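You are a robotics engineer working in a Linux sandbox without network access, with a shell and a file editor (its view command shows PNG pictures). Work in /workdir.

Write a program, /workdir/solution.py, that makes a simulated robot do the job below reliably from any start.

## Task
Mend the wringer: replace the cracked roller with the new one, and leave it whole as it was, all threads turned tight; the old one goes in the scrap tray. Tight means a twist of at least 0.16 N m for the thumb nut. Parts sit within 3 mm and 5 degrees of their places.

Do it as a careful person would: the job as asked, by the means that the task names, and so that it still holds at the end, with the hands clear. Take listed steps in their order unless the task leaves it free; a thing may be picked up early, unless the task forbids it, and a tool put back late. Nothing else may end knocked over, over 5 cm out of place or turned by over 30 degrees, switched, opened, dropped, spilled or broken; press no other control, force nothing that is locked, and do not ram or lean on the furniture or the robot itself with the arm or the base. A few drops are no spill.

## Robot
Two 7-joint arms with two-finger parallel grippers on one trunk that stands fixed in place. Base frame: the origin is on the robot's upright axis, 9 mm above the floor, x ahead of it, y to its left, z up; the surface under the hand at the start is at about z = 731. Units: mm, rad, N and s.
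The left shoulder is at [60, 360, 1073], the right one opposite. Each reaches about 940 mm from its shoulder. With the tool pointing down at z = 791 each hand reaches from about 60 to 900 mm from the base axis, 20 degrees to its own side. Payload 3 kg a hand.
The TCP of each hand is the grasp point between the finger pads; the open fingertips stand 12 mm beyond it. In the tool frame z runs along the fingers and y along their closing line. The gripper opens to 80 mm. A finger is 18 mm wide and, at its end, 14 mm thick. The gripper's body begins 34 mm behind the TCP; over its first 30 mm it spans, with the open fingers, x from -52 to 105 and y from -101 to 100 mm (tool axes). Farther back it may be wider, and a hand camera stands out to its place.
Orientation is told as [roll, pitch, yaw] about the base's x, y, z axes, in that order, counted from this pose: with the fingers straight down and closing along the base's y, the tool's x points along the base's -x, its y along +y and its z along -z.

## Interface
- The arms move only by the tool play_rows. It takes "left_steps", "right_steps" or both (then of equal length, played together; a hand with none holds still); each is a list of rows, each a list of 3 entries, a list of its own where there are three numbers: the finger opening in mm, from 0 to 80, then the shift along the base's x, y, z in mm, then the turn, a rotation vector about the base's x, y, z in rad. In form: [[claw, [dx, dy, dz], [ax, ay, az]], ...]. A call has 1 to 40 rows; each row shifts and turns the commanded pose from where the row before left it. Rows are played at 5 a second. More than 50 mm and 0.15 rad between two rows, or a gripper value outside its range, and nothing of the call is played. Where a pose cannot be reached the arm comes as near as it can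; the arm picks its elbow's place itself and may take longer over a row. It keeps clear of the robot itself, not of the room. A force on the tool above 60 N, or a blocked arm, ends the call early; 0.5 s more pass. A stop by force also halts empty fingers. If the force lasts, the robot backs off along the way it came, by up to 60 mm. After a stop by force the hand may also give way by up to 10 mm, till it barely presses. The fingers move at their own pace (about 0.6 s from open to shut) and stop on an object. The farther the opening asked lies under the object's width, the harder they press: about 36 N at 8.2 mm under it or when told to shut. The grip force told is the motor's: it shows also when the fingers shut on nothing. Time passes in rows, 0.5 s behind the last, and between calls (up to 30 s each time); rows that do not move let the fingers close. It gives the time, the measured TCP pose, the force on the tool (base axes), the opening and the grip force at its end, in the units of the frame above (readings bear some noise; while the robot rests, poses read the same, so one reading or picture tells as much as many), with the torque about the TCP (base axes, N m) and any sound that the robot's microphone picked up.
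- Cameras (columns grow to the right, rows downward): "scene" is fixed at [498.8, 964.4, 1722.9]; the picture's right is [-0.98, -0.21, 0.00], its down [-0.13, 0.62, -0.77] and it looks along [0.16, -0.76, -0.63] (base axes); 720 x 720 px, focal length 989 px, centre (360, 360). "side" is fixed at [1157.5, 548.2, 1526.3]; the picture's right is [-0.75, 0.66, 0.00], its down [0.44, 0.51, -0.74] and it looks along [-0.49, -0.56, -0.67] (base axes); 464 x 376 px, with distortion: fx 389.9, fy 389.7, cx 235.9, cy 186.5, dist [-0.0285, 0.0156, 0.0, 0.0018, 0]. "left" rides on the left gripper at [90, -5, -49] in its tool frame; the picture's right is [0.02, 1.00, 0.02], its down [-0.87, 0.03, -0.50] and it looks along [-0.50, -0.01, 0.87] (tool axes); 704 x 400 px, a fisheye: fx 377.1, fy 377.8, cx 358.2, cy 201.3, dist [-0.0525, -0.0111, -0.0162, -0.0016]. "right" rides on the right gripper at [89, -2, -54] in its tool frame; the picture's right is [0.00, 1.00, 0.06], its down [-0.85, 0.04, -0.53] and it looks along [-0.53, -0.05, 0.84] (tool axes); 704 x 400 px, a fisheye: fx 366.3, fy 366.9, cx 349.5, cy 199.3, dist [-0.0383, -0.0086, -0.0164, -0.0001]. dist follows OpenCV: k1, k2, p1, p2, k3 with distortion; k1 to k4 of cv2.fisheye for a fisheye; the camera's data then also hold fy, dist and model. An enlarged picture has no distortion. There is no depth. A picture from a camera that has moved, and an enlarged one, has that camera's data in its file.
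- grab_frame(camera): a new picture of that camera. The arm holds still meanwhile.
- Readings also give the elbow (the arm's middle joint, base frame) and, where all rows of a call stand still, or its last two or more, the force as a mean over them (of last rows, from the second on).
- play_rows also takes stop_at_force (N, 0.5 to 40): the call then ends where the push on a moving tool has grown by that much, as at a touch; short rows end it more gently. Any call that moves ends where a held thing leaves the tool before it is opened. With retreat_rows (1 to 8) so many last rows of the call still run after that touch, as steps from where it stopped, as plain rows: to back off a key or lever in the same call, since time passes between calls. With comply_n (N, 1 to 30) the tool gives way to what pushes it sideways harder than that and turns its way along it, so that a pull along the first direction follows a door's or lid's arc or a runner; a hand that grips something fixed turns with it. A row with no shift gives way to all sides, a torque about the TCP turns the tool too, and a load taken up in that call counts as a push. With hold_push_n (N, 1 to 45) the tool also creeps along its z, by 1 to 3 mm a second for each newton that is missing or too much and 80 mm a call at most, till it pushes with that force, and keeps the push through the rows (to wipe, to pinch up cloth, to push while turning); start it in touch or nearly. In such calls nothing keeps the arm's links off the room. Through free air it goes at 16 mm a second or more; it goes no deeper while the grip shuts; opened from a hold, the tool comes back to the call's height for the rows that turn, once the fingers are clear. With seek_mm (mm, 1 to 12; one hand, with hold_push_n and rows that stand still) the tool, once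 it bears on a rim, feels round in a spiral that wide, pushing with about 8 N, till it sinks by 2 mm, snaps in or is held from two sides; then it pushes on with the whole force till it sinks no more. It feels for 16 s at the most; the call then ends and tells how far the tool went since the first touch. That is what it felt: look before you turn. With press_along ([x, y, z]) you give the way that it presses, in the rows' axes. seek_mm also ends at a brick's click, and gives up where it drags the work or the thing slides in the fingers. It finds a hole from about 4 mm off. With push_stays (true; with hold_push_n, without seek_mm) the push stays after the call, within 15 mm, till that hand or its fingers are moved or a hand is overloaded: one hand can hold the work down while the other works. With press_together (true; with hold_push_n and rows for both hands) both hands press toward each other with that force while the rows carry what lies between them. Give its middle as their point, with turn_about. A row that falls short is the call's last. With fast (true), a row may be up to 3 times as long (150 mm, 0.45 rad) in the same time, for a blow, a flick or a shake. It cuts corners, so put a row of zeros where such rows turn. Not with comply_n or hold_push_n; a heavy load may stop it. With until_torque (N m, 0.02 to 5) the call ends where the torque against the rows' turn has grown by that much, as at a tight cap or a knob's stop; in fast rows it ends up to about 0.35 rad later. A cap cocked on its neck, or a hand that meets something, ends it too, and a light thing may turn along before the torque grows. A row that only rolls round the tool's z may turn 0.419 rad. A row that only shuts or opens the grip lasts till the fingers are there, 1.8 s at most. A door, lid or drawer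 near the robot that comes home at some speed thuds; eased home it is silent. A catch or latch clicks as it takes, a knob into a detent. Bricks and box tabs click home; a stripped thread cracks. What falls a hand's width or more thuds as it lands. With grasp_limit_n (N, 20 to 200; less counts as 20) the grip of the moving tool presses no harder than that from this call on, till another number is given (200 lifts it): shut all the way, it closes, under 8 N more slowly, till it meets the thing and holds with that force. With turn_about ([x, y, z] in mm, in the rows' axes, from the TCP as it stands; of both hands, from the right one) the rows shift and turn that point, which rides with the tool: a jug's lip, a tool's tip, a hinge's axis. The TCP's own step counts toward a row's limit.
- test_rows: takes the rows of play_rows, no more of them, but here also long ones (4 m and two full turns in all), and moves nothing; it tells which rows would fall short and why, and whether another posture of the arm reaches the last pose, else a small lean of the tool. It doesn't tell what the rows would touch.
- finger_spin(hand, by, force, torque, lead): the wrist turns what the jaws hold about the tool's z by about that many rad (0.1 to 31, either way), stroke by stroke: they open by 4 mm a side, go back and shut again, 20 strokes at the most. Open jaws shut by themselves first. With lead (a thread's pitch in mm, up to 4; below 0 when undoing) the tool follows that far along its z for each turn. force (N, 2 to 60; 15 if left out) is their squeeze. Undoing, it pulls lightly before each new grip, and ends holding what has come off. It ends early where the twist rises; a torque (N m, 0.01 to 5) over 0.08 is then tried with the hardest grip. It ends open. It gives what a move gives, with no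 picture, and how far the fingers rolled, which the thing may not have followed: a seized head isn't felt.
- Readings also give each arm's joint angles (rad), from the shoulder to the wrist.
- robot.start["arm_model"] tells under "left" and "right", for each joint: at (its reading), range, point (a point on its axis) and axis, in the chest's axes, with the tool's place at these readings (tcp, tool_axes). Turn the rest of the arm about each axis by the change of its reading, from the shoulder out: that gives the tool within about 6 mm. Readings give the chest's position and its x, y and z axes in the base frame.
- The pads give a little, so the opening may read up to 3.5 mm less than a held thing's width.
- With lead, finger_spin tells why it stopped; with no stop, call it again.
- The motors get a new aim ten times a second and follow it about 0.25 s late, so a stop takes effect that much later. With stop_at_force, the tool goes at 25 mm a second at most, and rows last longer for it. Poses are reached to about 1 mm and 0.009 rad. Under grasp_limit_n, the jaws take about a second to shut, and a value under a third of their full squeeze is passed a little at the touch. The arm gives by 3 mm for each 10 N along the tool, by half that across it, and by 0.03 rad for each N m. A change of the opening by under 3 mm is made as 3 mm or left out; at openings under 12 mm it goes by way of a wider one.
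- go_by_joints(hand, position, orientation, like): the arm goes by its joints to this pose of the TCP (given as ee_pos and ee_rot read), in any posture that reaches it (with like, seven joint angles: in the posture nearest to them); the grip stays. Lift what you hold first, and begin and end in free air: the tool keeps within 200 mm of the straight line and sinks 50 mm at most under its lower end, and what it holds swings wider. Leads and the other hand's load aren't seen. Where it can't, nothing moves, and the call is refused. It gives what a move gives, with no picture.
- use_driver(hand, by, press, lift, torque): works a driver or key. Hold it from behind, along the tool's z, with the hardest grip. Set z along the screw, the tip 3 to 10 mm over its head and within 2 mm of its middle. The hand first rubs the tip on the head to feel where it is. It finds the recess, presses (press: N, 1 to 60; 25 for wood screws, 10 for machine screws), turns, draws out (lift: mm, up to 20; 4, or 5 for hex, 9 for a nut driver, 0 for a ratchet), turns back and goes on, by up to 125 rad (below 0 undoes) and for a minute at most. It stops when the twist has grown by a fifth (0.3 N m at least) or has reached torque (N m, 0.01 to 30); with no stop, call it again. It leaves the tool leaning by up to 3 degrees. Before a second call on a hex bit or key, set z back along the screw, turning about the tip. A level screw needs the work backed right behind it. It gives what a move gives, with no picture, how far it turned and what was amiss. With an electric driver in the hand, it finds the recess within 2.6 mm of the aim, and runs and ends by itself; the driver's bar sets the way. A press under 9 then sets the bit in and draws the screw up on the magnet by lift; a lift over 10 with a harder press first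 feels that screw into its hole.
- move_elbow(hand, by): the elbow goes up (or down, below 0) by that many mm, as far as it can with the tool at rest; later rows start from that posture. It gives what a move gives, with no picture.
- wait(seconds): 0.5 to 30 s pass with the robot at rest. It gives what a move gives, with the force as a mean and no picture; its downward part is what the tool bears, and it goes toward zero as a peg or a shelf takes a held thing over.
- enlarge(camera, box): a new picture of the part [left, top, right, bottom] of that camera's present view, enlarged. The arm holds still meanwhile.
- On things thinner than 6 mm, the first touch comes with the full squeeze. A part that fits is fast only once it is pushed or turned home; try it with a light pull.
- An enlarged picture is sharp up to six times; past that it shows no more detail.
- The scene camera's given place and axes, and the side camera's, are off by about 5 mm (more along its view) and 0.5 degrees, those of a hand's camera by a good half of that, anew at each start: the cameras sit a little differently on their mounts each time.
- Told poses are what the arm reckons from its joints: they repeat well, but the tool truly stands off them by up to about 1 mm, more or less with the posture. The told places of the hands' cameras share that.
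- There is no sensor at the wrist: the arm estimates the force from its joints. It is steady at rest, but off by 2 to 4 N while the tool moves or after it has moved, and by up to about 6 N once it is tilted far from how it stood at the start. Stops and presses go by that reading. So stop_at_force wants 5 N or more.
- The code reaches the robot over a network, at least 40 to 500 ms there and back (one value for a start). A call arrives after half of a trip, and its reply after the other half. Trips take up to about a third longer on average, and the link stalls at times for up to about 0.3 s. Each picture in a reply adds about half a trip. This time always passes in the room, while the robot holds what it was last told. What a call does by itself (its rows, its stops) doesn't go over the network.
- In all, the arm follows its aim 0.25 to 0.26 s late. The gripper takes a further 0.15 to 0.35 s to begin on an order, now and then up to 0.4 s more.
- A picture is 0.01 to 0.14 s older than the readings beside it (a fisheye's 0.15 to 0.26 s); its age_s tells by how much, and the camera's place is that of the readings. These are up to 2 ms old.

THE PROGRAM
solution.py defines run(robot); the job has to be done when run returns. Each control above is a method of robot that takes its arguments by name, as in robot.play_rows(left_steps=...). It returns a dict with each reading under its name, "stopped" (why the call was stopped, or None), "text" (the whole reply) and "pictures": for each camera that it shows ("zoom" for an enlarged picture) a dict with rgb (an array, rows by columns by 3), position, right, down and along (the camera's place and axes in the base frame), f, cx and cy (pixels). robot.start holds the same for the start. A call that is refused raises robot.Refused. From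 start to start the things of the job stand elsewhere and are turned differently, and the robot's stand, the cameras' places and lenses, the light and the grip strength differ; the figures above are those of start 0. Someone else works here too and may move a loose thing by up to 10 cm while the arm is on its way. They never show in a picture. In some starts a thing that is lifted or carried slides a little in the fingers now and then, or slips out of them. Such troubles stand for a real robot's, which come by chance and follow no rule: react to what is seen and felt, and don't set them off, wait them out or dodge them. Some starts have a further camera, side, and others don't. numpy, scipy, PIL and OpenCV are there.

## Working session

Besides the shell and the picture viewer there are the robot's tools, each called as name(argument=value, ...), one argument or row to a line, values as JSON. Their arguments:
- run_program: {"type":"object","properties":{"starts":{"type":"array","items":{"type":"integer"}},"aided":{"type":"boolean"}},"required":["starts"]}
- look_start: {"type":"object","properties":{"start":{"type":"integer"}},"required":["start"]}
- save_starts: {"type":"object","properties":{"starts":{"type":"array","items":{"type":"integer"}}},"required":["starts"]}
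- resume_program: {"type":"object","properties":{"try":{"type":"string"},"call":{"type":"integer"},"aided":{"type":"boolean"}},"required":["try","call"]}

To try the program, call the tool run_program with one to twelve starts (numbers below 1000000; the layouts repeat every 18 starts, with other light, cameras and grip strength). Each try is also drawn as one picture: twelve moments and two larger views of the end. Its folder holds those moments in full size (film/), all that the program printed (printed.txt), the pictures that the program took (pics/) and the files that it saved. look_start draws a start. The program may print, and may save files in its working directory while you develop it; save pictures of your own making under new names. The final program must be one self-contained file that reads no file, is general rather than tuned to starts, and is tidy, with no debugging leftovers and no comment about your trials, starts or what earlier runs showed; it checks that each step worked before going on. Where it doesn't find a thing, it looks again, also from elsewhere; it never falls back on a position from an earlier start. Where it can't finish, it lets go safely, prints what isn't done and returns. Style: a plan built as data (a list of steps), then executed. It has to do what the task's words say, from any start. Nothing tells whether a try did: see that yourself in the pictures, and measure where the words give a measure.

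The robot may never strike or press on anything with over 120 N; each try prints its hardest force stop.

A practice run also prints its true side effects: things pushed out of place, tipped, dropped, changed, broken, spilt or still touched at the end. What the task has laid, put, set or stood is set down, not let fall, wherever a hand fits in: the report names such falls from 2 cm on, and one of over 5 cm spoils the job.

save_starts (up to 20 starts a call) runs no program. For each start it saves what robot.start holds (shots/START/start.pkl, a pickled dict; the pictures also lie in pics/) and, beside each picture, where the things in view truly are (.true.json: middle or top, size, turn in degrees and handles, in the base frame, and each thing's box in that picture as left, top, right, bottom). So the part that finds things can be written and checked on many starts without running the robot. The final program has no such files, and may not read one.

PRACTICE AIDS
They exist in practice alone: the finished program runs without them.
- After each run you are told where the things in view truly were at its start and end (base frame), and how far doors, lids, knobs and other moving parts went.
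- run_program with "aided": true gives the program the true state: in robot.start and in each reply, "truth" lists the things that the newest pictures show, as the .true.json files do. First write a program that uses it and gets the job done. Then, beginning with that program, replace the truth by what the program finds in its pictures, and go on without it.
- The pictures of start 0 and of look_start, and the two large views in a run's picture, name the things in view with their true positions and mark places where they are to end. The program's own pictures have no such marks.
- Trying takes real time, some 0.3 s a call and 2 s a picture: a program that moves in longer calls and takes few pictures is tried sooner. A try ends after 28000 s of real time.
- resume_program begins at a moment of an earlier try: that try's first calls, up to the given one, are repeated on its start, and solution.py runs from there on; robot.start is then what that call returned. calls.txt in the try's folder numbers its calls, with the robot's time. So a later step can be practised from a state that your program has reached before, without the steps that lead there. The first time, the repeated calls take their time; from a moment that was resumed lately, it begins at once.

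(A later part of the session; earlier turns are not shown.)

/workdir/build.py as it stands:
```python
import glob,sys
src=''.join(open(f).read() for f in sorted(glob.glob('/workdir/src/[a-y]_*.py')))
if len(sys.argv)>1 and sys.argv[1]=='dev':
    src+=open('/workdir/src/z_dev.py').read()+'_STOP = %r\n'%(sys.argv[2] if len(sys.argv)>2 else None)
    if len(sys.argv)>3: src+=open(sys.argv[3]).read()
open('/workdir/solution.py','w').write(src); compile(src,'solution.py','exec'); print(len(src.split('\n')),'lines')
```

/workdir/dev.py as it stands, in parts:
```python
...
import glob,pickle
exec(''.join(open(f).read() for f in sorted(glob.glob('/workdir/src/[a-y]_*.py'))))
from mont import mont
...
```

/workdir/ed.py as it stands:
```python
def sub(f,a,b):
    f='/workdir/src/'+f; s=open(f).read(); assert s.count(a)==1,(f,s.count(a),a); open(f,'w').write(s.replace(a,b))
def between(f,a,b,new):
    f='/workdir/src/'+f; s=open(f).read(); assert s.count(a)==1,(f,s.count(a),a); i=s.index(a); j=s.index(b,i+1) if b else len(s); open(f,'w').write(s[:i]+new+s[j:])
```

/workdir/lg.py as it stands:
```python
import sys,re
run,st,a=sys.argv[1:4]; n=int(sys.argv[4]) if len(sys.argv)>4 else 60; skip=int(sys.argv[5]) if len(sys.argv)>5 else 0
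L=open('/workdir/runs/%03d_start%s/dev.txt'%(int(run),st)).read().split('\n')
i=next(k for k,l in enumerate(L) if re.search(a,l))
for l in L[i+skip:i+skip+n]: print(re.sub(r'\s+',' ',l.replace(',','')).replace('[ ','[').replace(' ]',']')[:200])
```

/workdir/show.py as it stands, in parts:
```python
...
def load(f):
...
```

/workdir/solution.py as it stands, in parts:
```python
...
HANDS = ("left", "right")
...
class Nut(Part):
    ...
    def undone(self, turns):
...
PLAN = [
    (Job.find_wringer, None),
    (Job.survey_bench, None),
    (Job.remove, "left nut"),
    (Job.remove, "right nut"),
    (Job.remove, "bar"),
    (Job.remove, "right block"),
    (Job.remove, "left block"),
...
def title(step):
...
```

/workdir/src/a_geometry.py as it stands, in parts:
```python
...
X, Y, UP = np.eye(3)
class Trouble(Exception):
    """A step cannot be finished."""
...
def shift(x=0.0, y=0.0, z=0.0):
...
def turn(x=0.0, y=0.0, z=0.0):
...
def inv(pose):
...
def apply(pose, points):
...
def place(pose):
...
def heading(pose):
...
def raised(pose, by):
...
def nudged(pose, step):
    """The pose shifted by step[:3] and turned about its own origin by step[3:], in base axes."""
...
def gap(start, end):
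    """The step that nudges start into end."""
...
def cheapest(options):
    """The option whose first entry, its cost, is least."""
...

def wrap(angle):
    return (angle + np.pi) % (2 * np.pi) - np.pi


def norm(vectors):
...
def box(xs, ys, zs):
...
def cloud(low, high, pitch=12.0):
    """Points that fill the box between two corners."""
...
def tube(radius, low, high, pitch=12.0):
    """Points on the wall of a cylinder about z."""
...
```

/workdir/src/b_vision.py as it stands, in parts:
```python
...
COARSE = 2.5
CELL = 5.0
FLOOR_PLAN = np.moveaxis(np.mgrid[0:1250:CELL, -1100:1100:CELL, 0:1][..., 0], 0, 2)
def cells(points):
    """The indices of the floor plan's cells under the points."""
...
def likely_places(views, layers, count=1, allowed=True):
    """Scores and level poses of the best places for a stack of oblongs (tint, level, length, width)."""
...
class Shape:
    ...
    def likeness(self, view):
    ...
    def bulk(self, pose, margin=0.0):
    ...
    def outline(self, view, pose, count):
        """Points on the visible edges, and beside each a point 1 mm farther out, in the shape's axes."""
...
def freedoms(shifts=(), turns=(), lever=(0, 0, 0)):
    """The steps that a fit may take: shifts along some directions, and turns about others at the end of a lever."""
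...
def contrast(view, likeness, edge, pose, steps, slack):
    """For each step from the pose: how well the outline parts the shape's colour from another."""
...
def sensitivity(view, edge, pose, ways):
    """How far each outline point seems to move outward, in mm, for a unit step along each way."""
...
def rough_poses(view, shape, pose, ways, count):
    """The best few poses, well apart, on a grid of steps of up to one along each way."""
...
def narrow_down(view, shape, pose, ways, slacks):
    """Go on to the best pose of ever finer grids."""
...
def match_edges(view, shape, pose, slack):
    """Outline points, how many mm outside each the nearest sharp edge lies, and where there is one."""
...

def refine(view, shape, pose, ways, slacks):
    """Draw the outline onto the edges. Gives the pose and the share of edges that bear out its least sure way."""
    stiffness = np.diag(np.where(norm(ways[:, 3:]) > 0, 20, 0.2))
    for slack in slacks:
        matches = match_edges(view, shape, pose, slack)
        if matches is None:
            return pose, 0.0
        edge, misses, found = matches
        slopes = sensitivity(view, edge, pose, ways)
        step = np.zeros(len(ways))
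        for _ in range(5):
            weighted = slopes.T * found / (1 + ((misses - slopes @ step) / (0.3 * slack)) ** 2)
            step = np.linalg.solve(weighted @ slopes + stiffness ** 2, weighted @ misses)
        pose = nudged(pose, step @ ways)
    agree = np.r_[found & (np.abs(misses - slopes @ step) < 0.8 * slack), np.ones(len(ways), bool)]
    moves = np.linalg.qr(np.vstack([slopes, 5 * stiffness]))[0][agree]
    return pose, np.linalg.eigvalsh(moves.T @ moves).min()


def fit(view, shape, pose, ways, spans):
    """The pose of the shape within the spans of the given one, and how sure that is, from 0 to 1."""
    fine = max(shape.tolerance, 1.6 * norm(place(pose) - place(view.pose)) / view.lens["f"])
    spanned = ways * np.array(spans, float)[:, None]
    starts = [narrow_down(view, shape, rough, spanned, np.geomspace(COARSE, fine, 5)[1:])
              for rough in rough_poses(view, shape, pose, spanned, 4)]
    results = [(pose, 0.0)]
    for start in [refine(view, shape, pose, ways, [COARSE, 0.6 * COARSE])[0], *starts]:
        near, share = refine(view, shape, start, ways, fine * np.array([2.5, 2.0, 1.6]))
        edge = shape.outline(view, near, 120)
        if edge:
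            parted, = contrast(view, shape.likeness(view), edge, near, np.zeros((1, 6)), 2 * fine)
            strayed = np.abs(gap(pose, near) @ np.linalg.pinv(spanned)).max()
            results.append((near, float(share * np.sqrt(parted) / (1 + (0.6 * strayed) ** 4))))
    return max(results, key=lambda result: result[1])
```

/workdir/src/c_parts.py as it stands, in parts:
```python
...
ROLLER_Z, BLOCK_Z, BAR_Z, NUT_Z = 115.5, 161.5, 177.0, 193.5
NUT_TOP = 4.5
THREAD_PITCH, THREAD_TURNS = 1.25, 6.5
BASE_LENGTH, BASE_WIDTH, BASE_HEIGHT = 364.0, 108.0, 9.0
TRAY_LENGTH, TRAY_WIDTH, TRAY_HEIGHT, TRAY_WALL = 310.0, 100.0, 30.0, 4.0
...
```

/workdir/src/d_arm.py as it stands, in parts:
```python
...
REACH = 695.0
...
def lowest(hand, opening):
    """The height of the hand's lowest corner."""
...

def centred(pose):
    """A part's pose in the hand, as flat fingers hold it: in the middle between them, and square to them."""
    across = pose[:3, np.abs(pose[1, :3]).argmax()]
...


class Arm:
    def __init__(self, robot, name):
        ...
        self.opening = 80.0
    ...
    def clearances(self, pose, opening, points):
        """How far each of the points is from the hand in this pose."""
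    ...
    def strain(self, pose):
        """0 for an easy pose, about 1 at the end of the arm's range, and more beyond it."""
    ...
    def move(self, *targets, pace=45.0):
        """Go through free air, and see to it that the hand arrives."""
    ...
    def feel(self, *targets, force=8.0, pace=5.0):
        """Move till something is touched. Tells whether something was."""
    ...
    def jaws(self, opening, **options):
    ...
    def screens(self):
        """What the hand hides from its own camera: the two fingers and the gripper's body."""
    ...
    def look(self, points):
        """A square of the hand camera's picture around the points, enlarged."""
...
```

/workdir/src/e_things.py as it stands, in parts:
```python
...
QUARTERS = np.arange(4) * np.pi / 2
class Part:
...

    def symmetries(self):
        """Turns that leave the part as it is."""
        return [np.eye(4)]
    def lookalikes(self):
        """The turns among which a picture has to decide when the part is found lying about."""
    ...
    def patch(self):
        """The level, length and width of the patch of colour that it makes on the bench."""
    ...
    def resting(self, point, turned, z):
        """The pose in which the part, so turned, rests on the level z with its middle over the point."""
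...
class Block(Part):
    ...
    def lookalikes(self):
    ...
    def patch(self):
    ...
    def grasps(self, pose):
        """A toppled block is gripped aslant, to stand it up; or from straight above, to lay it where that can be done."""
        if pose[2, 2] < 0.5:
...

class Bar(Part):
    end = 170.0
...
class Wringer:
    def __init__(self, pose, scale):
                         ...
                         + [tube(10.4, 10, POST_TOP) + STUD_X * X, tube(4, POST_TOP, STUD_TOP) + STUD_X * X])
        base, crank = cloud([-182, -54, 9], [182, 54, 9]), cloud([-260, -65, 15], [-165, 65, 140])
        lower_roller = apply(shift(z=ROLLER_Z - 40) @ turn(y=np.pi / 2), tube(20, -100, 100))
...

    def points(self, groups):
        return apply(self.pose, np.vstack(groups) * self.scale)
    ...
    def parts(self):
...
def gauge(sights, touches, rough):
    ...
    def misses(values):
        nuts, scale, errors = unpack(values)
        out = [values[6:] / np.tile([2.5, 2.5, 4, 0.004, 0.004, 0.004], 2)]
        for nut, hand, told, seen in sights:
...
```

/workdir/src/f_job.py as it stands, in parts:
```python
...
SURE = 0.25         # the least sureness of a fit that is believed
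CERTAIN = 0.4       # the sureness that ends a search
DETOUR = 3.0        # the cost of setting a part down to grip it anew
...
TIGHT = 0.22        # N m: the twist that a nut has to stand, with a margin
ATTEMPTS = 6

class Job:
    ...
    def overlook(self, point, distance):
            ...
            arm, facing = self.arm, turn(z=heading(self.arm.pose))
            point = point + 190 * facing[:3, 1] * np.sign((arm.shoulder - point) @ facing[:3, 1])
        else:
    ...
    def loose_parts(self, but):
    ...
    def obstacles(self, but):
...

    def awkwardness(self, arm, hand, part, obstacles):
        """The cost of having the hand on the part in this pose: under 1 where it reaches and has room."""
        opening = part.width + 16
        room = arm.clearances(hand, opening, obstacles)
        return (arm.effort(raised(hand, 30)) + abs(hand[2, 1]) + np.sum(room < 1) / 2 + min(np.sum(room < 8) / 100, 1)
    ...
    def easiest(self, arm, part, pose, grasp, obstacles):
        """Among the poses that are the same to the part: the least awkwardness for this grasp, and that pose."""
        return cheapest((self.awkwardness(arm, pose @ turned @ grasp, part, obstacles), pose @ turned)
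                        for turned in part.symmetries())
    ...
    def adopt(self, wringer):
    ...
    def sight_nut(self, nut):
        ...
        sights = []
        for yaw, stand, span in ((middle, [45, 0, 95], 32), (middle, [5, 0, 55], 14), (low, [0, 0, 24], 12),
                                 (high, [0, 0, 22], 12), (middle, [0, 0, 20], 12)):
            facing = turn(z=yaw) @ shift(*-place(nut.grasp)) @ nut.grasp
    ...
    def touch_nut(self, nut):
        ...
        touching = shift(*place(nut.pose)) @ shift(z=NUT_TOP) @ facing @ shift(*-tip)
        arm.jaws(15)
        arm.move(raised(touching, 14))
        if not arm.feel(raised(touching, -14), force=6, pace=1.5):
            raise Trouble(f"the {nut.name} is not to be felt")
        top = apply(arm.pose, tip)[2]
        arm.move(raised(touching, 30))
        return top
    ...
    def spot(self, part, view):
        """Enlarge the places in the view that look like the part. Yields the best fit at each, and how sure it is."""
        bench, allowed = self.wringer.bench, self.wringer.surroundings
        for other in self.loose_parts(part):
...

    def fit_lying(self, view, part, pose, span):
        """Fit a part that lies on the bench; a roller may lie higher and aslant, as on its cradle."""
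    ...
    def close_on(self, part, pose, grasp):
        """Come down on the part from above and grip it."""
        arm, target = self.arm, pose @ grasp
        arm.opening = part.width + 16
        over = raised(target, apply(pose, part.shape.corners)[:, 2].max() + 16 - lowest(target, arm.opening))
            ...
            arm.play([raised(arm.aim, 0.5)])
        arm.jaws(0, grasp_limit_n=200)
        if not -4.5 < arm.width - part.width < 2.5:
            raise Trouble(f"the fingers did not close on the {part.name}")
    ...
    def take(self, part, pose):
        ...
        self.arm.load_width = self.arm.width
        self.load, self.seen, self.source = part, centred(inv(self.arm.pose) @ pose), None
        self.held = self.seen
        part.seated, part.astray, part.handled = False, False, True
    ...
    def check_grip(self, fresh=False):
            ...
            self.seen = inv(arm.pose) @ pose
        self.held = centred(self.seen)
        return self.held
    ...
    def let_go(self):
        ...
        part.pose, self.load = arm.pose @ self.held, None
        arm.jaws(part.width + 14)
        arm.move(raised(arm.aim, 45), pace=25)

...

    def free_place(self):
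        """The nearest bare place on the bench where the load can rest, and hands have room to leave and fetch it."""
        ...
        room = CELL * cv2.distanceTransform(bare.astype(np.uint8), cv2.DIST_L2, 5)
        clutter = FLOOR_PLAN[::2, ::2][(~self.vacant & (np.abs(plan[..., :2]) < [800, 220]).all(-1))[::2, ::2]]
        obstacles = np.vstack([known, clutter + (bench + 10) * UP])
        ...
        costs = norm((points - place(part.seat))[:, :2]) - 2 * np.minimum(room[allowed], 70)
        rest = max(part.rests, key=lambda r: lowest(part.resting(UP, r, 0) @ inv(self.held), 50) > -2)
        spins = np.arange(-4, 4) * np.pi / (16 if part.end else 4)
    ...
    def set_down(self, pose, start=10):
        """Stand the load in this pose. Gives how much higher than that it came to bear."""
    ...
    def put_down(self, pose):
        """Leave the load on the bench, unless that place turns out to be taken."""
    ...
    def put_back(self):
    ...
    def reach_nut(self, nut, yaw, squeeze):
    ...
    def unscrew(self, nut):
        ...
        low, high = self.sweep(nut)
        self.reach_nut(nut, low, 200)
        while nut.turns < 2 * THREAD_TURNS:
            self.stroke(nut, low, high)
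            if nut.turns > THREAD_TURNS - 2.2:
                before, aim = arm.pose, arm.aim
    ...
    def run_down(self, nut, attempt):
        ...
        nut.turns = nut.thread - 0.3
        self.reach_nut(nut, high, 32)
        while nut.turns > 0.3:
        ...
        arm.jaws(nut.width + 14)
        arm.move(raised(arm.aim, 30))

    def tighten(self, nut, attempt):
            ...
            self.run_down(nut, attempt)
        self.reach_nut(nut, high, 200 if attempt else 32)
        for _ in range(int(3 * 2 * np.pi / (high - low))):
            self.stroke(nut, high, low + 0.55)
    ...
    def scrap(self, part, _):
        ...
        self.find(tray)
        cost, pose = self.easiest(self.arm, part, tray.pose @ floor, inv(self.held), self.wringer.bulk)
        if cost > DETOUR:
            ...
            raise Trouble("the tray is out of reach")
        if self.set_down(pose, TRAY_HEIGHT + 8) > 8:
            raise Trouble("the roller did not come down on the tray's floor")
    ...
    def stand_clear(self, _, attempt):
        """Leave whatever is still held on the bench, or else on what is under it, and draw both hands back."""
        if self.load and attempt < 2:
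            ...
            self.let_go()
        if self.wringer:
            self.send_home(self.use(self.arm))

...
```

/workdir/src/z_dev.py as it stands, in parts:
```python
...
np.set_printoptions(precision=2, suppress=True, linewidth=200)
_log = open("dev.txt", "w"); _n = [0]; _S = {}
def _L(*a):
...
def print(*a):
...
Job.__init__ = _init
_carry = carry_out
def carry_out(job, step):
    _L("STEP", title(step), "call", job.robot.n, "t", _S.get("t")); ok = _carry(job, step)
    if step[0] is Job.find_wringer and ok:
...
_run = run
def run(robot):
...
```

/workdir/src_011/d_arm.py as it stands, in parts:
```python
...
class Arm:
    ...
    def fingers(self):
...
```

```bash
cd /workdir && cp -r src src_015 && python - <<'E'
from ed import *
between('b_vision.py','def refine(view','def fit(view','''def refine(view, shape, pose, ways, slacks):
    """Draw the outline onto the edges.

    Gives the pose, the share of the edges that bear out its least sure way, and a coarse step along that way.
    """
    stiffness = np.diag(np.where(norm(ways[:, 3:]) > 0, 20, 0.2))
    for slack in slacks:
        matches = match_edges(view, shape, pose, slack)
        if matches is None:
            return pose, 0.0, np.zeros(6)
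        edge, misses, found = matches
        slopes = sensitivity(view, edge, pose, ways)
        step = np.zeros(len(ways))
        for _ in range(5):
            weighted = slopes.T * found / (1 + ((misses - slopes @ step) / (0.3 * slack)) ** 2)
            step = np.linalg.solve(weighted @ slopes + stiffness ** 2, weighted @ misses)
        pose = nudged(pose, step @ ways)
    agree = np.r_[found & (np.abs(misses - slopes @ step) < 0.8 * slack), np.ones(len(ways), bool)]
    moves, sizes = np.linalg.qr(np.vstack([slopes, 5 * stiffness]))
    shares, axes = np.linalg.eigh(moves[agree].T @ moves[agree])
    return pose, shares[0], np.linalg.solve(sizes, axes[:, 0]) @ ways * COARSE / np.abs(moves @ axes[:, 0]).max()


''')
between('b_vision.py','def fit(view',None,'''def fit(view, shape, pose, ways, spans):
    """The pose of the shape within the spans of the given one, and how sure that is, from 0 to 1."""
    fine = max(shape.tolerance, 1.6 * norm(place(pose) - place(view.pose)) / view.lens["f"])
    spanned = ways * np.array(spans, float)[:, None]

    def finish(start):
        near, share, doubt = refine(view, shape, start, ways, fine * np.array([2.5, 2.0, 1.6]))
        edge = shape.outline(view, near, 120)
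        if edge is None:
            return 0.0, pose, doubt
        parted, = contrast(view, shape.likeness(view), edge, near, np.zeros((1, 6)), 2 * fine)
        strayed = np.abs(gap(pose, near) @ np.linalg.pinv(spanned)).max()
        return float(share * np.sqrt(parted) / (1 + (0.6 * strayed) ** 4)), near, doubt

    starts = [narrow_down(view, shape, rough, spanned, np.geomspace(COARSE, fine, 5)[1:])
              for rough in rough_poses(view, shape, pose, spanned, 4)]
    best = surest(map(finish, [refine(view, shape, pose, ways, [COARSE, 0.6 * COARSE])[0], *starts]))
    if best[0] < 0.5:
        best = surest([best] + [finish(nudged(best[1], by * best[2])) for by in (-2.4, -1.6, -0.8, 0.8, 1.6, 2.4)])
    return best[1], best[0]


''')
sub('a_geometry.py','''def wrap(angle):''','''def surest(options):
    """The option whose first entry, its sureness, is greatest."""
    return max(options, key=lambda option: option[0])


def wrap(angle):''')
E
cat > t13.py <<'E'
from show import *
import time
for f in sorted(glob.glob('runs/01[245]_start*/fit*.pkl')):
    d=pickle.load(open(f,'rb'))
    if d['name']!='new roller' or d['who']!='fit_lying' or len(d['ways'])!=3 or not d['truth'] or '14_start9' in f: continue
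    c=np.array(d['truth'][0]['centre']); true=norm(place(d['pose'])-c)<35
    if not true and (place(d['pose'])[0]>900 or norm(place(d['pose'])-d['lens']['position'])>560): continue
    d=load(f); t=time.time(); a=fit(d['view'],d['shape'],d['pose'],d['ways'],d['spans'])
    b=fit(d['view'],d['shape'],a[0],freedoms([X,Y,UP],[UP,np.cross(UP,a[0][:3,0])]),[8,8,10,0.03,0.08])
    n=pickle.load(open(f[:-7]+'%03d.pkl'%(int(f[-7:-4])+1),'rb'))
    if (true and (abs(n['q']-b[1])>.05 or b[1]<.36)) or (not true and b[1]>.15): print(f[5:-4],true,'old %.2f'%n['q'],(place(n['p'])-c).round(0),'| %.2f %.2f'%(a[1],b[1]),(place(b[0])-c).round(0),'%.1fs'%(time.time()-t))
E
python t13.py
```

```text
012_start0/fit012 True old 0.26 [-1.  0. -1.] | 0.44 0.44 [-2.  1. -0.] 2.0s
012_start11/fit012 True old 0.34 [ 1. -1. -0.] | 0.45 0.52 [ 1. -0.  0.] 1.9s
012_start16/fit027 True old 0.34 [-1. -1. -2.] | 0.48 0.43 [-1. -1. -1.] 2.1s
012_start3/fit038 True old 0.32 [-1. -1. -1.] | 0.11 0.31 [-1. -1. -1.] 2.0s
012_start4/fit012 True old 0.33 [ 0. -1. -3.] | 0.28 0.39 [-0. -0. -3.] 2.0s
012_start4/fit043 True old 0.31 [ 0. -2. -1.] | 0.27 0.34 [ 0. -2.  0.] 2.0s
012_start7/fit027 True old 0.34 [-1. -1. -2.] | 0.46 0.41 [-1. -1. -2.] 2.1s
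015_start15/fit012 True old 0.24 [-2. -4.  1.] | 0.49 0.52 [-2. -0.  1.] 1.9s
015_start15/fit022 True old 0.20 [-2. -4.  2.] | 0.37 0.43 [-1. -4.  1.] 2.1s
015_start15/fit042 True old 0.25 [1. 3. 0.] | 0.45 0.42 [ 1. -1.  1.] 2.1s
015_start15/fit048 True old 0.26 [-2. -5.  0.] | 0.52 0.59 [-2. -0.  0.] 1.9s
015_start15/fit054 True old 0.24 [-2. -3.  2.] | 0.51 0.63 [-2.  0.  1.] 1.9s
015_start15/fit077 False old 0.17 [  94. -171.    1.] | 0.14 0.21 [  94. -168.   -6.] 2.1s
015_start15/fit085 True old 0.32 [-1. -3.  1.] | 0.35 0.38 [-0. -3.  1.] 2.1s
015_start15/fit107 True old 0.23 [ 1.  4. -0.] | 0.43 0.44 [ 1. -0.  0.] 2.0s
```

```bash
cd /workdir && python - <<'E'
from ed import *
# thread
sub('c_parts.py','THREAD_PITCH, THREAD_TURNS = 1.25, 6.5','THREAD_PITCH, THREAD_TURNS = 1.25, 7.3')
sub('f_job.py','if nut.turns > THREAD_TURNS - 2.2:','if nut.turns > THREAD_TURNS - 3:')
sub('f_job.py','self.reach_nut(nut, high, 32)','self.reach_nut(nut, high, GENTLE_GRIP)')
sub('f_job.py','self.reach_nut(nut, high, 200 if attempt else 32)','self.reach_nut(nut, high, GENTLE_GRIP if attempt < 2 else FULL_GRIP)')
sub('f_job.py','self.reach_nut(nut, low, 200)','self.reach_nut(nut, low, FULL_GRIP)')
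sub('f_job.py','arm.jaws(0, grasp_limit_n=200)','arm.jaws(0, grasp_limit_n=FULL_GRIP)')
sub('f_job.py','range(int(3 * 2 * np.pi / (high - low)))','range(round(4 * 2 * np.pi / (high - low)))')
sub('f_job.py','ATTEMPTS = 6','GENTLE_GRIP, FULL_GRIP = 40, 200\nATTEMPTS = 6')
sub('f_job.py','CERTAIN = 0.4       #','CERTAIN = 0.36      #')
# touch
sub('f_job.py','''        arm.jaws(15)
        arm.move(raised(touching, 14))
        if not arm.feel(raised(touching, -14), force=6, pace=1.5):''','''        arm.move(raised(touching, 26))
        arm.jaws(15)
        if not arm.feel(raised(touching, -26), force=6, pace=1.5):''')
sub('f_job.py','arm.move(raised(touching, 30))','arm.move(raised(arm.aim, 30))')
sub('f_job.py','''(middle, [5, 0, 55], 14), (low, [0, 0, 24], 12),
                                 (high, [0, 0, 22], 12), (middle, [0, 0, 20], 12)):''','''(middle, [5, 0, 60], 14), (low, [0, 0, 32], 16),
                                 (high, [0, 0, 30], 20), (middle, [0, 0, 28], 16)):''')
sub('e_things.py','np.tile([2.5, 2.5, 4, 0.004','np.tile([2.5, 2.5, 6, 0.004')
# wringer
between('e_things.py','        base, crank = cloud(','    def points(self','''        along_x = turn(y=np.pi / 2)
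        lower_roller = apply(shift(z=ROLLER_Z - 40) @ along_x, tube(20, -100, 100))
        crank = cloud([-170, -14, 60], [-160, 14, 138]), apply(shift(z=125) @ along_x, tube(12, -235, -165))
        self.bulk = self.points([side, side * [-1, 1, 1], cloud([-182, -54, 9], [182, 54, 9]), lower_roller, *crank])
        self.plan = apply(inv(pose), FLOOR_PLAN)
        self.surroundings = (np.abs(self.plan[..., :2] - [0, 45]) < [700, 195]).all(-1)

    def ground(self, point):
        """The height of what a thing lies on at this point: the wringer's base or the bench."""
        on_base = (np.abs(apply(inv(self.pose), point)[:2]) / self.scale < [BASE_LENGTH / 2, BASE_WIDTH / 2]).all()
        return self.bench + on_base * BASE_HEIGHT * self.scale

''')
# girth
sub('e_things.py','''    def symmetries(self):
        """Turns that leave''','''    def girth(self, grasp):
        """Its width between the fingers."""
        return np.ptp(self.shape.corners @ grasp[:3, 1])

    def symmetries(self):
        """Turns that leave''')
between('e_things.py','''        """A toppled block is gripped''','class Bar','''        if pose[2, 2] > 0.5:
            return [(lean, turn(z=yaw) @ shift(z=8 * self.scale + up) @ turn(y=-lean))
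                    for yaw in QUARTERS[::2] for lean, up in ((0, 1), (0.15, 3.5), (0.35, 2))]
        # A toppled block is gripped aslant, to stand it up; or from above, to lay it where that can be done.
        aslant = [(0, shift(-4.5, 0, 2.3) @ turn(y=-0.7)), (0.2, shift(4.5, 0, 1.5) @ turn(y=1.05))]
        above = [(cost, shift(4.5, 0, z * self.scale) @ turn(y=np.pi / 2) @ turn(z=yaw) @ turn(y=lean))
                 for yaw, z in zip(QUARTERS, (0, -16, 0, -16)) for cost, lean in ((1.5, 0), (1.8, -0.45), (1.8, 0.5))]
        return [(cost, turn(z=yaw) @ grasp) for yaw in QUARTERS for cost, grasp in aslant + above
                if (pose @ turn(z=yaw) @ grasp)[2, 2] > 0.5]


''')
between('d_arm.py','def centred(pose):','class Arm','''def centred(pose, middle):
    """A part's pose in the hand, as flat fingers hold it: with its middle between them, and square to them."""
    across = pose[:3, np.abs(pose[1, :3]).argmax()]
    square = nudged(pose, np.r_[0, 0, 0, np.cross(across * np.sign(across[1]), Y)])
    return shift(y=-apply(square, middle)[1]) @ square


''')
sub('f_job.py','''        opening = part.width + 16
        room = arm.clearances(hand, opening, obstacles)''','''        room = arm.clearances(hand, opening, obstacles)''')
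sub('f_job.py','''    def awkwardness(self, arm, hand, part, obstacles):
        """The cost of having the hand on the part in this pose: under 1 where it reaches and has room."""''','''    def awkwardness(self, arm, hand, opening, obstacles):
        """The cost of having the hand in this pose: under 1 where it reaches and has room."""''')
sub('f_job.py','''        return cheapest((self.awkwardness(arm, pose @ turned @ grasp, part, obstacles), pose @ turned)''','''        opening = part.girth(grasp) + 16
        return cheapest((self.awkwardness(arm, pose @ turned @ grasp, opening, obstacles), pose @ turned)''')
sub('f_job.py','''        arm, target = self.arm, pose @ grasp
        arm.opening = part.width + 16''','''        arm, target = self.arm, pose @ grasp
        arm.opening = part.girth(grasp) + 16''')
sub('f_job.py','if not -4.5 < arm.width - part.width < 2.5:','if not -4.5 < arm.width - part.girth(grasp) < 2.5:')
sub('f_job.py','''        self.load, self.seen, self.source = part, centred(inv(self.arm.pose) @ pose), None
        self.held = self.seen''','''        self.load, self.source = part, None
        self.held = self.seen = centred(inv(self.arm.pose) @ pose, part.shape.middle)''')
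sub('f_job.py','self.held = centred(self.seen)','self.held = centred(self.seen, part.shape.middle)')
sub('f_job.py','arm.jaws(part.width + 14)\n        arm.move(raised(arm.aim, 45)','arm.jaws(arm.width + 15)\n        arm.move(raised(arm.aim, 45)')
# search
sub('f_job.py','point = point + 190 * facing','point = point + 215 * facing')
between('f_job.py','        bench, allowed = self.wringer.bench, self.wringer.surroundings','    def fit_lying','''        wringer, (level, length, width) = self.wringer, part.patch()
        allowed = wringer.surroundings & (norm(FLOOR_PLAN + wringer.bench * UP - place(view.pose)) < 600)
        for other in self.loose_parts(part):
            if "tray" not in (other.name, part.name):
                allowed &= norm((FLOOR_PLAN - place(other.pose))[..., :2]) > 25
        layer = part.shape.tint, wringer.bench + level, length, width
        for score, rough in likely_places([view], [layer], 3, allowed):
            if score > 0.2:
                guesses = [part.resting(place(rough), turn(z=heading(rough)) @ turned, wringer.ground(place(rough)))
                           for turned in part.lookalikes()]
                close = self.arm.look(part.shape.bulk(guesses[0], 18))
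                if self.load:
                    close.screens.append(apply(self.arm.pose @ self.held, 1.05 * self.load.shape.solids[0]))
                sure, pose = surest(self.fit_lying(close, part, guess, 16) for guess in guesses)
                yield sure * allowed[cells(place(pose))], pose

''')
E
grep -n "fit(\|fit_lying(" src/*.py
```

```text
src/b_vision.py:268:def fit(view, shape, pose, ways, spans):
src/f_job.py:146:            pose, sure = fit(view, nut.shape, nut.pose, freedoms([X, Y, UP]), [span, span, min(span, 20)])
src/f_job.py:207:                sure, pose = surest(self.fit_lying(close, part, guess, 16) for guess in guesses)
src/f_job.py:210:    def fit_lying(self, view, part, pose, span):
src/f_job.py:213:            return fit(view, part.shape, pose, LEVEL[:2], [span, span])
src/f_job.py:215:        pose, sure = fit(view, part.shape, pose, ways, [span, span, min(0.8, span / part.shape.high[0])])
src/f_job.py:218:            pose, sure = fit(view, part.shape, pose, ways, [8, 8, 10, 0.03, 0.08])
src/f_job.py:231:        pose, sure = self.fit_lying(arm.look(part.shape.bulk(part.pose, 12)), part, part.pose, 10)
src/f_job.py:280:        pose, sure = fit(view, part.shape, expected, ways, spans)
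src/f_job.py:482:        pose, sure = fit(arm.look(nut.shape.bulk(nut.tight, 8)), nut.shape, nut.tight, freedoms([X, Y, UP]), [4, 4, 10])
src/f_job.py:514:            stuck, sure = fit(arm.look(part.shape.bulk(stuck, 8)), part.shape, stuck, ways, [part.entry / 4 + 4, 0.16])
src/z_dev.py:14:def fit(view, shape, pose, ways, spans):
src/z_dev.py:15:    t = _tm.process_time(); p, q = _fit(view, shape, pose, ways, spans); _n[0] += 1
```

```bash
cd /workdir && python - <<'E'
from ed import *
sub('f_job.py','sure, pose = surest(self.fit_lying(close, part, guess, 16) for guess in guesses)','sure, pose = surest(self.fit_lying(close, part, guess, 16)[::-1] for guess in guesses)')
between('f_job.py','    def free_place(self):','        clutter = FLOOR_PLAN','''    def room(self, obstacles):
        """At each cell of the floor plan: how far the bench is bare around it."""
        bare = self.vacant & (self.wringer.plan[..., 1] > -70)
        bare[cells(obstacles)] = False
        return CELL * cv2.distanceTransform(bare.astype(np.uint8), cv2.DIST_L2, 5)

    def free_place(self):
        """The nearest bare place on the bench where the load can rest, and hands have room to leave and fetch it."""
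        arm, part, plan, bench = self.arm, self.load, self.wringer.plan, self.wringer.bench
        known = self.obstacles(part)
        room = self.room(known)
''')
sub('f_job.py','key=lambda r: lowest(part.resting(UP, r, 0) @ inv(self.held), 50) > -2)','key=lambda r: min(lowest(part.resting(UP, r, 0) @ inv(self.held), 50), -2))')
between('f_job.py','        cost, pose = self.easiest(self.arm, part, tray.pose @ floor, inv','        if self.set_down(pose, TRAY_HEIGHT','''        _, pose = cheapest((cost + norm(aside) / 100, pose) for aside in box([-10, 0, 10], [-18, 0, 18], [0])
                           for cost, pose in [self.easiest(self.arm, part, tray.pose @ shift(*aside) @ floor,
                                                           inv(self.held), self.wringer.bulk)])
        if self.arm.strain(pose @ inv(self.held)) > 2:
            self.put_down(self.free_place())
            raise Trouble("the tray is out of reach")
''')
between('f_job.py','''        """Leave whatever is still held''','''        if self.wringer:
            self.send_home''','''        """Leave whatever is still held on the bench, if need be where there is most room, and draw both hands back."""
        if self.load and attempt < 2:
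            self.put_back()
        elif self.load:
            near = norm((FLOOR_PLAN - self.arm.shoulder)[..., :2]) < REACH + 20 * (4 - attempt)
            point = FLOOR_PLAN[near][self.room(self.obstacles(self.load))[near].argmax()]
            pose = self.arm.pose @ self.held
            self.set_down(self.load.resting(point, shift(*-place(pose)) @ pose, self.wringer.bench), 60)
            self.let_go()
''')
E
python t7.py
```

```text
0 bb R +0 0.00 0.4| tray0.3 or R +0 0.00 0.4| 1 pick0.4 nr L -18 0.65 1.0| ln L -0.35 0.3| lb R -0.35 0.4| rn R 0.00 0.3| rb R 0.00 0.5| 1s
1 bb R +0 -0.08 0.4| tray0.3 or R +0 -0.13 0.5| 1 pick0.4 nr R -18 0.00 0.4| ln L 0.00 0.3| lb L 0.00 0.6| rn R 0.00 0.3| rb R 0.00 0.6| 1s
2 bb R +0 0.00 0.4| tray0.3 or R +0 0.00 0.4| 1 pick0.3 nr L +0 0.52 0.9| ln L 0.00 1.0| lb L -0.15 1.0| rn R 0.00 0.3| rb R 0.00 0.6| 1s
3 bb R +0 0.00 0.4| tray0.3 or R +0 0.00 0.4| 1 pick0.3 nr L +0 0.39 0.8| ln L 0.00 0.3| lb L -0.15 0.6| rn R 0.00 0.3| rb R 0.00 0.6| 1s
4 bb R +0 0.00 0.4| tray0.3 or R +0 0.00 0.4| 1 pick0.5 nr R +0 0.00 0.4| ln L 0.00 0.3| lb L 0.00 0.7| rn R 0.00 0.3| rb R 0.00 0.6| 1s
5 bb R +0 0.00 0.4| tray0.3 or R +0 0.00 0.4| 1 pick0.4 nr L +0 0.39 0.7| ln L 0.00 0.3| lb L 0.00 0.6| rn R 0.00 0.3| rb R 0.00 0.6| 1s
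6 bb R +0 -0.08 0.4| tray0.3 or R +0 -0.13 0.5| 1 pick0.3 nr L +0 0.26 0.6| ln L 0.00 0.4| lb L 0.00 0.6| rn R 0.00 0.3| rb R 0.00 0.5| 1s
7 bb L +0 -0.15 0.4| tray0.3 or R +0 -0.26 0.6| 1 pick0.4 nr L +0 0.13 0.5| ln L 0.00 0.3| lb L 0.00 0.5| rn R 0.00 0.4| rb R 0.00 0.6| 1s
8 bb R +0 0.00 0.4| tray0.3 or R +0 0.00 0.4| 1 pick1.3 nr R -18 0.00 0.4| ln L -0.35 0.3| lb R -0.35 0.4| rn R 0.00 0.3| rb R 0.00 0.5| 1s
9 bb R +0 0.00 0.4| tray0.3 or R +0 0.00 0.4| 1 pick0.3 nr L +0 0.65 1.1| ln L -0.35 0.3| lb R 0.00 0.6| rn R 0.00 0.3| rb R 0.00 0.5| 1s
10 bb L +0 0.00 0.4| tray0.3 or R +0 -0.39 0.8| 1 pick0.3 nr L +0 0.13 0.5| ln L 0.00 0.3| lb L 0.00 0.5| rn R 0.00 0.6| rb R -0.15 0.6| 1s
11 bb R +0 0.00 0.4| tray0.3 or R +0 -0.00 0.4| 1 pick0.4 nr L +0 0.52 0.9| ln L -0.35 0.3| lb R -0.35 0.4| rn R 0.00 0.3| rb R 0.00 0.5| 1s
12 bb L +40 -0.08 0.4| tray0.3 or R +0 -0.26 0.6| 1 pick0.4 nr L +0 0.26 0.6| ln L 0.00 0.3| lb L 0.00 0.6| rn R 0.00 0.6| rb R -0.15 0.6| 1s
13 bb L +0 0.00 0.3| tray0.3 or L +0 0.00 0.3| 1 pick0.2 nr L +0 0.00 0.3| ln L 0.00 0.2| lb L 0.00 0.5| rn L 0.00 0.3| rb L 0.00 0.5| 1s
14 bb R -40 -0.15 0.5| tray0.3 or R +0 -0.26 0.6| 1 pick0.4 nr L +0 0.26 0.7| ln L 0.00 0.3| lb L 0.00 0.6| rn R 0.00 0.4| rb R 0.00 0.6| 1s
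15 bb R +0 0.00 0.4| tray0.3 or R +0 -0.00 0.4| 1 pick0.4 nr R +0 -0.00 0.4| ln L -0.35 0.3| lb R -0.15 0.5| rn R 0.00 0.3| rb R 0.00 0.5| 1s
16 bb L +20 -0.15 0.4| tray0.3 or R +0 -0.26 0.6| 1 pick0.4 nr L +0 0.26 0.6| ln L 0.00 0.3| lb L 0.00 0.5| rn R 0.00 0.4| rb R -0.15 0.6| 1s
17 bb L +0 -0.15 0.4| tray0.4 or R +0 -0.26 0.6| 1 pick0.4 nr L +0 0.13 0.5| ln L 0.00 0.3| lb L 0.00 0.5| rn R 0.00 0.4| rb R 0.00 0.6| 1s
```

```bash
cd /workdir && python lg.py 15 8 'STEP scrap' 12 | cut -c1-170; sed 's#/workdir/src/#/workdir/src_015/#' dev.py > dev_old.py; cat > t14.py <<'E'
import sys
exec(open(sys.argv[1]).read())
class R: Refused=ValueError
R.start=pickle.load(open('shots/8/start.pkl','rb'))
j=Job(R); j.arms[0].gauged=j.arms[1].gauged=True; j.adopt(Wringer(shift(780.58,-146.47,734.18)@turn(z=np.radians(83.677)),.9831))
d=pickle.load(open('runs/015_start8/fit058.pkl','rb')); t=pickle.load(open('runs/015_start8/fit059.pkl','rb'))
held=inv(d['hand'])@d['p']; p=j.parts['old roller']; print(d['name'],gap(np.eye(4),held))
c,pose=j.easiest(j.arms[1],p,t['p']@shift(z=23),inv(held),j.wringer.bulk); print(c,gap(np.eye(4),pose))
E
python t14.py dev_old.py; python t14.py dev.py
```

```text
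STEP scrap old roller call 392 t 728.5
 c393 t732.5 r 14 move [781.4 -146.1 900.5] [-0.004 0.081 1.456] F [1.0 0.0 1.1] Tz 0.25 w 70.2 0.0
 c394 t733.9 r 1 move [780.8 -146.7 896.5] [-0.004 0.081 1.456] F [1.5 -0.4 1.3] Tz 0.12 w 55.2 0.2
 c395 t737.0 r 12 feel [780.6 -146.8 850.6] [-0.004 0.081 1.456] F [0.3 -0.3 0.9] Tz -0.1 w 55.2 0.0
 c396 t738.4 r 2 jaws [780.8 -146.9 850.7] [-0.004 0.081 1.456] F [0.9 -0.6 0.8] Tz -0.05 w 38.1 65.9
FIT 58 check_grip old roller q=0.78 d=[0. -0.12 -1.04] [-0. 0. 0.49] at [780.98 -146.52 846.69] err [-0.02 0.48 -1.31] tilt 10 yaw -96.0/84 0.3s
 c398 t741.7 r 10 feel [780.7 -147.1 898.9] [-0.004 0.081 1.456] F [0.8 -0.1 -3.6] Tz -0.11 w 38.1 66.0
 c399 t745.5 r 15 move [403.4 -516.1 983.6] [-0.003 -0.002 1.455] F [1.9 0.9 -3.2] Tz -0.1 w 38.1 66.1
FIT 59 fit_lying tray q=0.40 d=[-13.16 8.66 0.] [0. 0. 0.46] at [618.98 -416.26 734.18] 0.3s
FIT 60 fit_lying tray q=0.01 d=[-0.76 -7.6 0.] [0. 0. 2.17] at [617.31 -502.2 734.18] 0.3s
FIT 61 fit_lying tray q=0.08 d=[-1.25 -1.25 0.] [0. 0. 0.11] at [650.99 -311.46 734.18] 0.3s
 c405 t751.5 r 9 move [455.7 -229.5 983.5] [-0.003 -0.002 1.455] F [1.0 -1.1 -2.8] Tz -0.08 w 38.1 66.3
old roller [ 0.72 -0.12 -3.96 -0.   -0.08  0.01]
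3.8043015008242183 [ 618.98 -416.26  757.18   -0.     -0.     -1.76]
old roller [ 0.72 -0.12 -3.96 -0.   -0.08  0.01]
0.30996553776912433 [ 618.98 -416.26  757.18    0.      0.      1.39]
```

```bash
cd /workdir && python - <<'E'
from ed import *
sub('z_dev.py','''    _L("STEP", title(step), "call", job.robot.n, "t", _S.get("t")); ok''','''    if job.wringer: _pk.dump(_state(job), open(f"state_{title(step).replace(' ', '_')}.pkl", "wb"))
    _L("STEP", title(step), "call", job.robot.n, "t", _S.get("t")); ok''')
sub('z_dev.py','''_carry = carry_out
''','''def _state(job):
    arms = [{k: getattr(a, k) for k in ("aim", "opening", "correction", "gauged", "cast", "mount")} | {"lens": {**a.lens, "rgb": a.lens["rgb"].shape}} for a in job.arms]
    parts = {n: {k: (v.name if k == "arm" and v else v) for k, v in vars(p).items() if k not in ("shape", "failures")} for n, p in job.parts.items()}
    return dict(W=job.wringer.pose, k=job.wringer.scale, vacant=job.vacant, arms=arms, parts=parts, arm=job.arm.name, call=job.robot.n)
def _restore(robot, blob):
    import base64, zlib
    s = _pk.loads(zlib.decompress(base64.b64decode(blob)))
    robot.start = dict(robot.wait(seconds=0.5)); robot.start["pictures"] = {h: {**a["lens"], "rgb": np.zeros(a["lens"]["rgb"], np.uint8)} for h, a in zip(HANDS, s["arms"])}
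    job = Job(robot); job.wringer = Wringer(s["W"], s["k"]); job.parts = job.wringer.parts(); job.vacant = s["vacant"]; job.arm = job.arms[HANDS.index(s["arm"])]
    for a, d in zip(job.arms, s["arms"]): vars(a).update({k: v for k, v in d.items() if k != "lens"})
    for n, d in s["parts"].items():
        vars(job.parts[n]).update(d); job.parts[n].arm = d["arm"] and job.arms[HANDS.index(d["arm"])]
    return job
def _go_on(job, first):
    for step in PLAN[list(map(title, PLAN)).index(first):]:
        if not carry_out(job, step): return carry_out(job, PLAN[-1])
_carry = carry_out
''')
E
cat > res.py <<'E'
"""res.py statefile 'first step' [stop-title [body.py]] -> builds solution.py for resume_program"""
import sys,pickle,base64,zlib,os,subprocess
raw=open(sys.argv[1],'rb').read(); print('call',pickle.loads(raw)['call'])
body=open(sys.argv[4]).read() if len(sys.argv)>4 else 'def _body(job): pass\n'
open('/tmp/extra.py','w').write('_BLOB = %r\n%sdef _run(robot):\n    job = _restore(robot, _BLOB); _body(job); _go_on(job, %r)\n'%(base64.b64encode(zlib.compress(raw)).decode(),body,sys.argv[2]))
subprocess.run(['python','/workdir/build.py','dev',sys.argv[3] if len(sys.argv)>3 else 'none','/tmp/extra.py'])
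E
cat > t15.py <<'E'
from dev import *
exec(open('src/z_dev.py').read().replace('open("dev.txt", "w")','open("/tmp/dev.txt","w")'))
class R: Refused=ValueError; n=253
R.start=pickle.load(open('shots/10/start.pkl','rb'))
j=Job(R); j.arms[0].gauged=j.arms[1].gauged=True; j.adopt(Wringer(shift(776.46,52.39,733.99)@turn(z=np.radians(96.7646)),.9435))
F=lambda n:pickle.load(open('runs/015_start10/fit%03d.pkl'%n,'rb'))
for a,n in zip(j.arms,(22,21)): a.correction=F(n)['corr']; a.cast=F(n)['cast']
j.vacant=cv2.imread('runs/015_start10/vacant.png',0)>0
P=j.parts
for n,v in {'left nut':[645,115,742.01,-.4],'right nut':[655,-25,742.01,.51],'bar':[735,415,741.06,1.89],'right block':[795,-265,771.73,1.69],'old roller':[657,-240,756,1.58]}.items():
    P[n].pose=shift(*v[:3])@turn(z=v[3]); P[n].seated=False; P[n].handled=True
for n in('left nut','right nut'): P[n].thread=6.5; P[n].seat=P[n].undone(6.2)
P['tray'].pose=F(27)['p']; P['new roller'].pose=P['new roller'].seat; P['new roller'].seated=True
s=_state(j)
for a in s['arms']: a.pop('aim'); a['opening']=40.4
s['arms'][1]['opening']=80
pickle.dump(s,open('runs/015_start10/state_install_right_block.pkl','wb'))
E
python t15.py && python res.py runs/015_start10/state_install_right_block.pkl 'install right block' 'install right block'
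```

```text
1623 lines
call 253
```

resume_program(
  try="015_start10",
  call=253,
  aided=true,
)

```text
start 10: the program ran to its end; ended at 636 s after 79 calls; force stops 0; side effects: none; picture: runs/016_start10/film.png
truly, at the start (base frame, mm): new roller middle [623.0, 312.0, 752.0], turned -87.0 degrees; bearing block middle [763.0, 165.0, 871.0], turned -83.0 degrees; bearing block middle [790.0, -60.0, 871.0], turned -83.0 degrees; pressure bar middle [776.0, 52.0, 901.0], turned -83.0 degrees; thumb nut middle [760.0, 195.0, 915.0], turned -83.0 degrees; thumb nut middle [793.0, -90.0, 915.0], turned -83.0 degrees; cracked roller middle [776.0, 52.0, 843.0], turned -83.0 degrees; scrap tray top [656.0, -242.0, 738.0], turned -88.0 degrees; scrap tray middle [656.0, -242.0, 748.0], turned -88.0 degrees; roller cradle middle [581.0, 285.0, 740.0], turned -87.0 degrees
truly, at the end (base frame, mm): new roller middle [777.0, 53.0, 843.0], turned -83.0 degrees; bearing block middle [763.0, 165.0, 871.0], turned -83.0 degrees; bearing block middle [790.0, -61.0, 871.0], turned -83.0 degrees; pressure bar middle [739.0, 416.0, 741.0], turned -71.0 degrees; thumb nut middle [645.0, 115.0, 740.0], turned -162.0 degrees; thumb nut middle [655.0, -25.0, 740.0], turned 126.0 degrees; cracked roller middle [656.0, -240.0, 757.0], turned -89.0 degrees; scrap tray top [653.0, -242.0, 738.0], turned -88.0 degrees; roller cradle middle [581.0, 285.0, 740.0], turned -87.0 degrees
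truly, parts that move: wringer crank turns from 0 (shut) to 360 (open) degrees: -0 at the start, -0 to -0 on the way, -0 at the end
```

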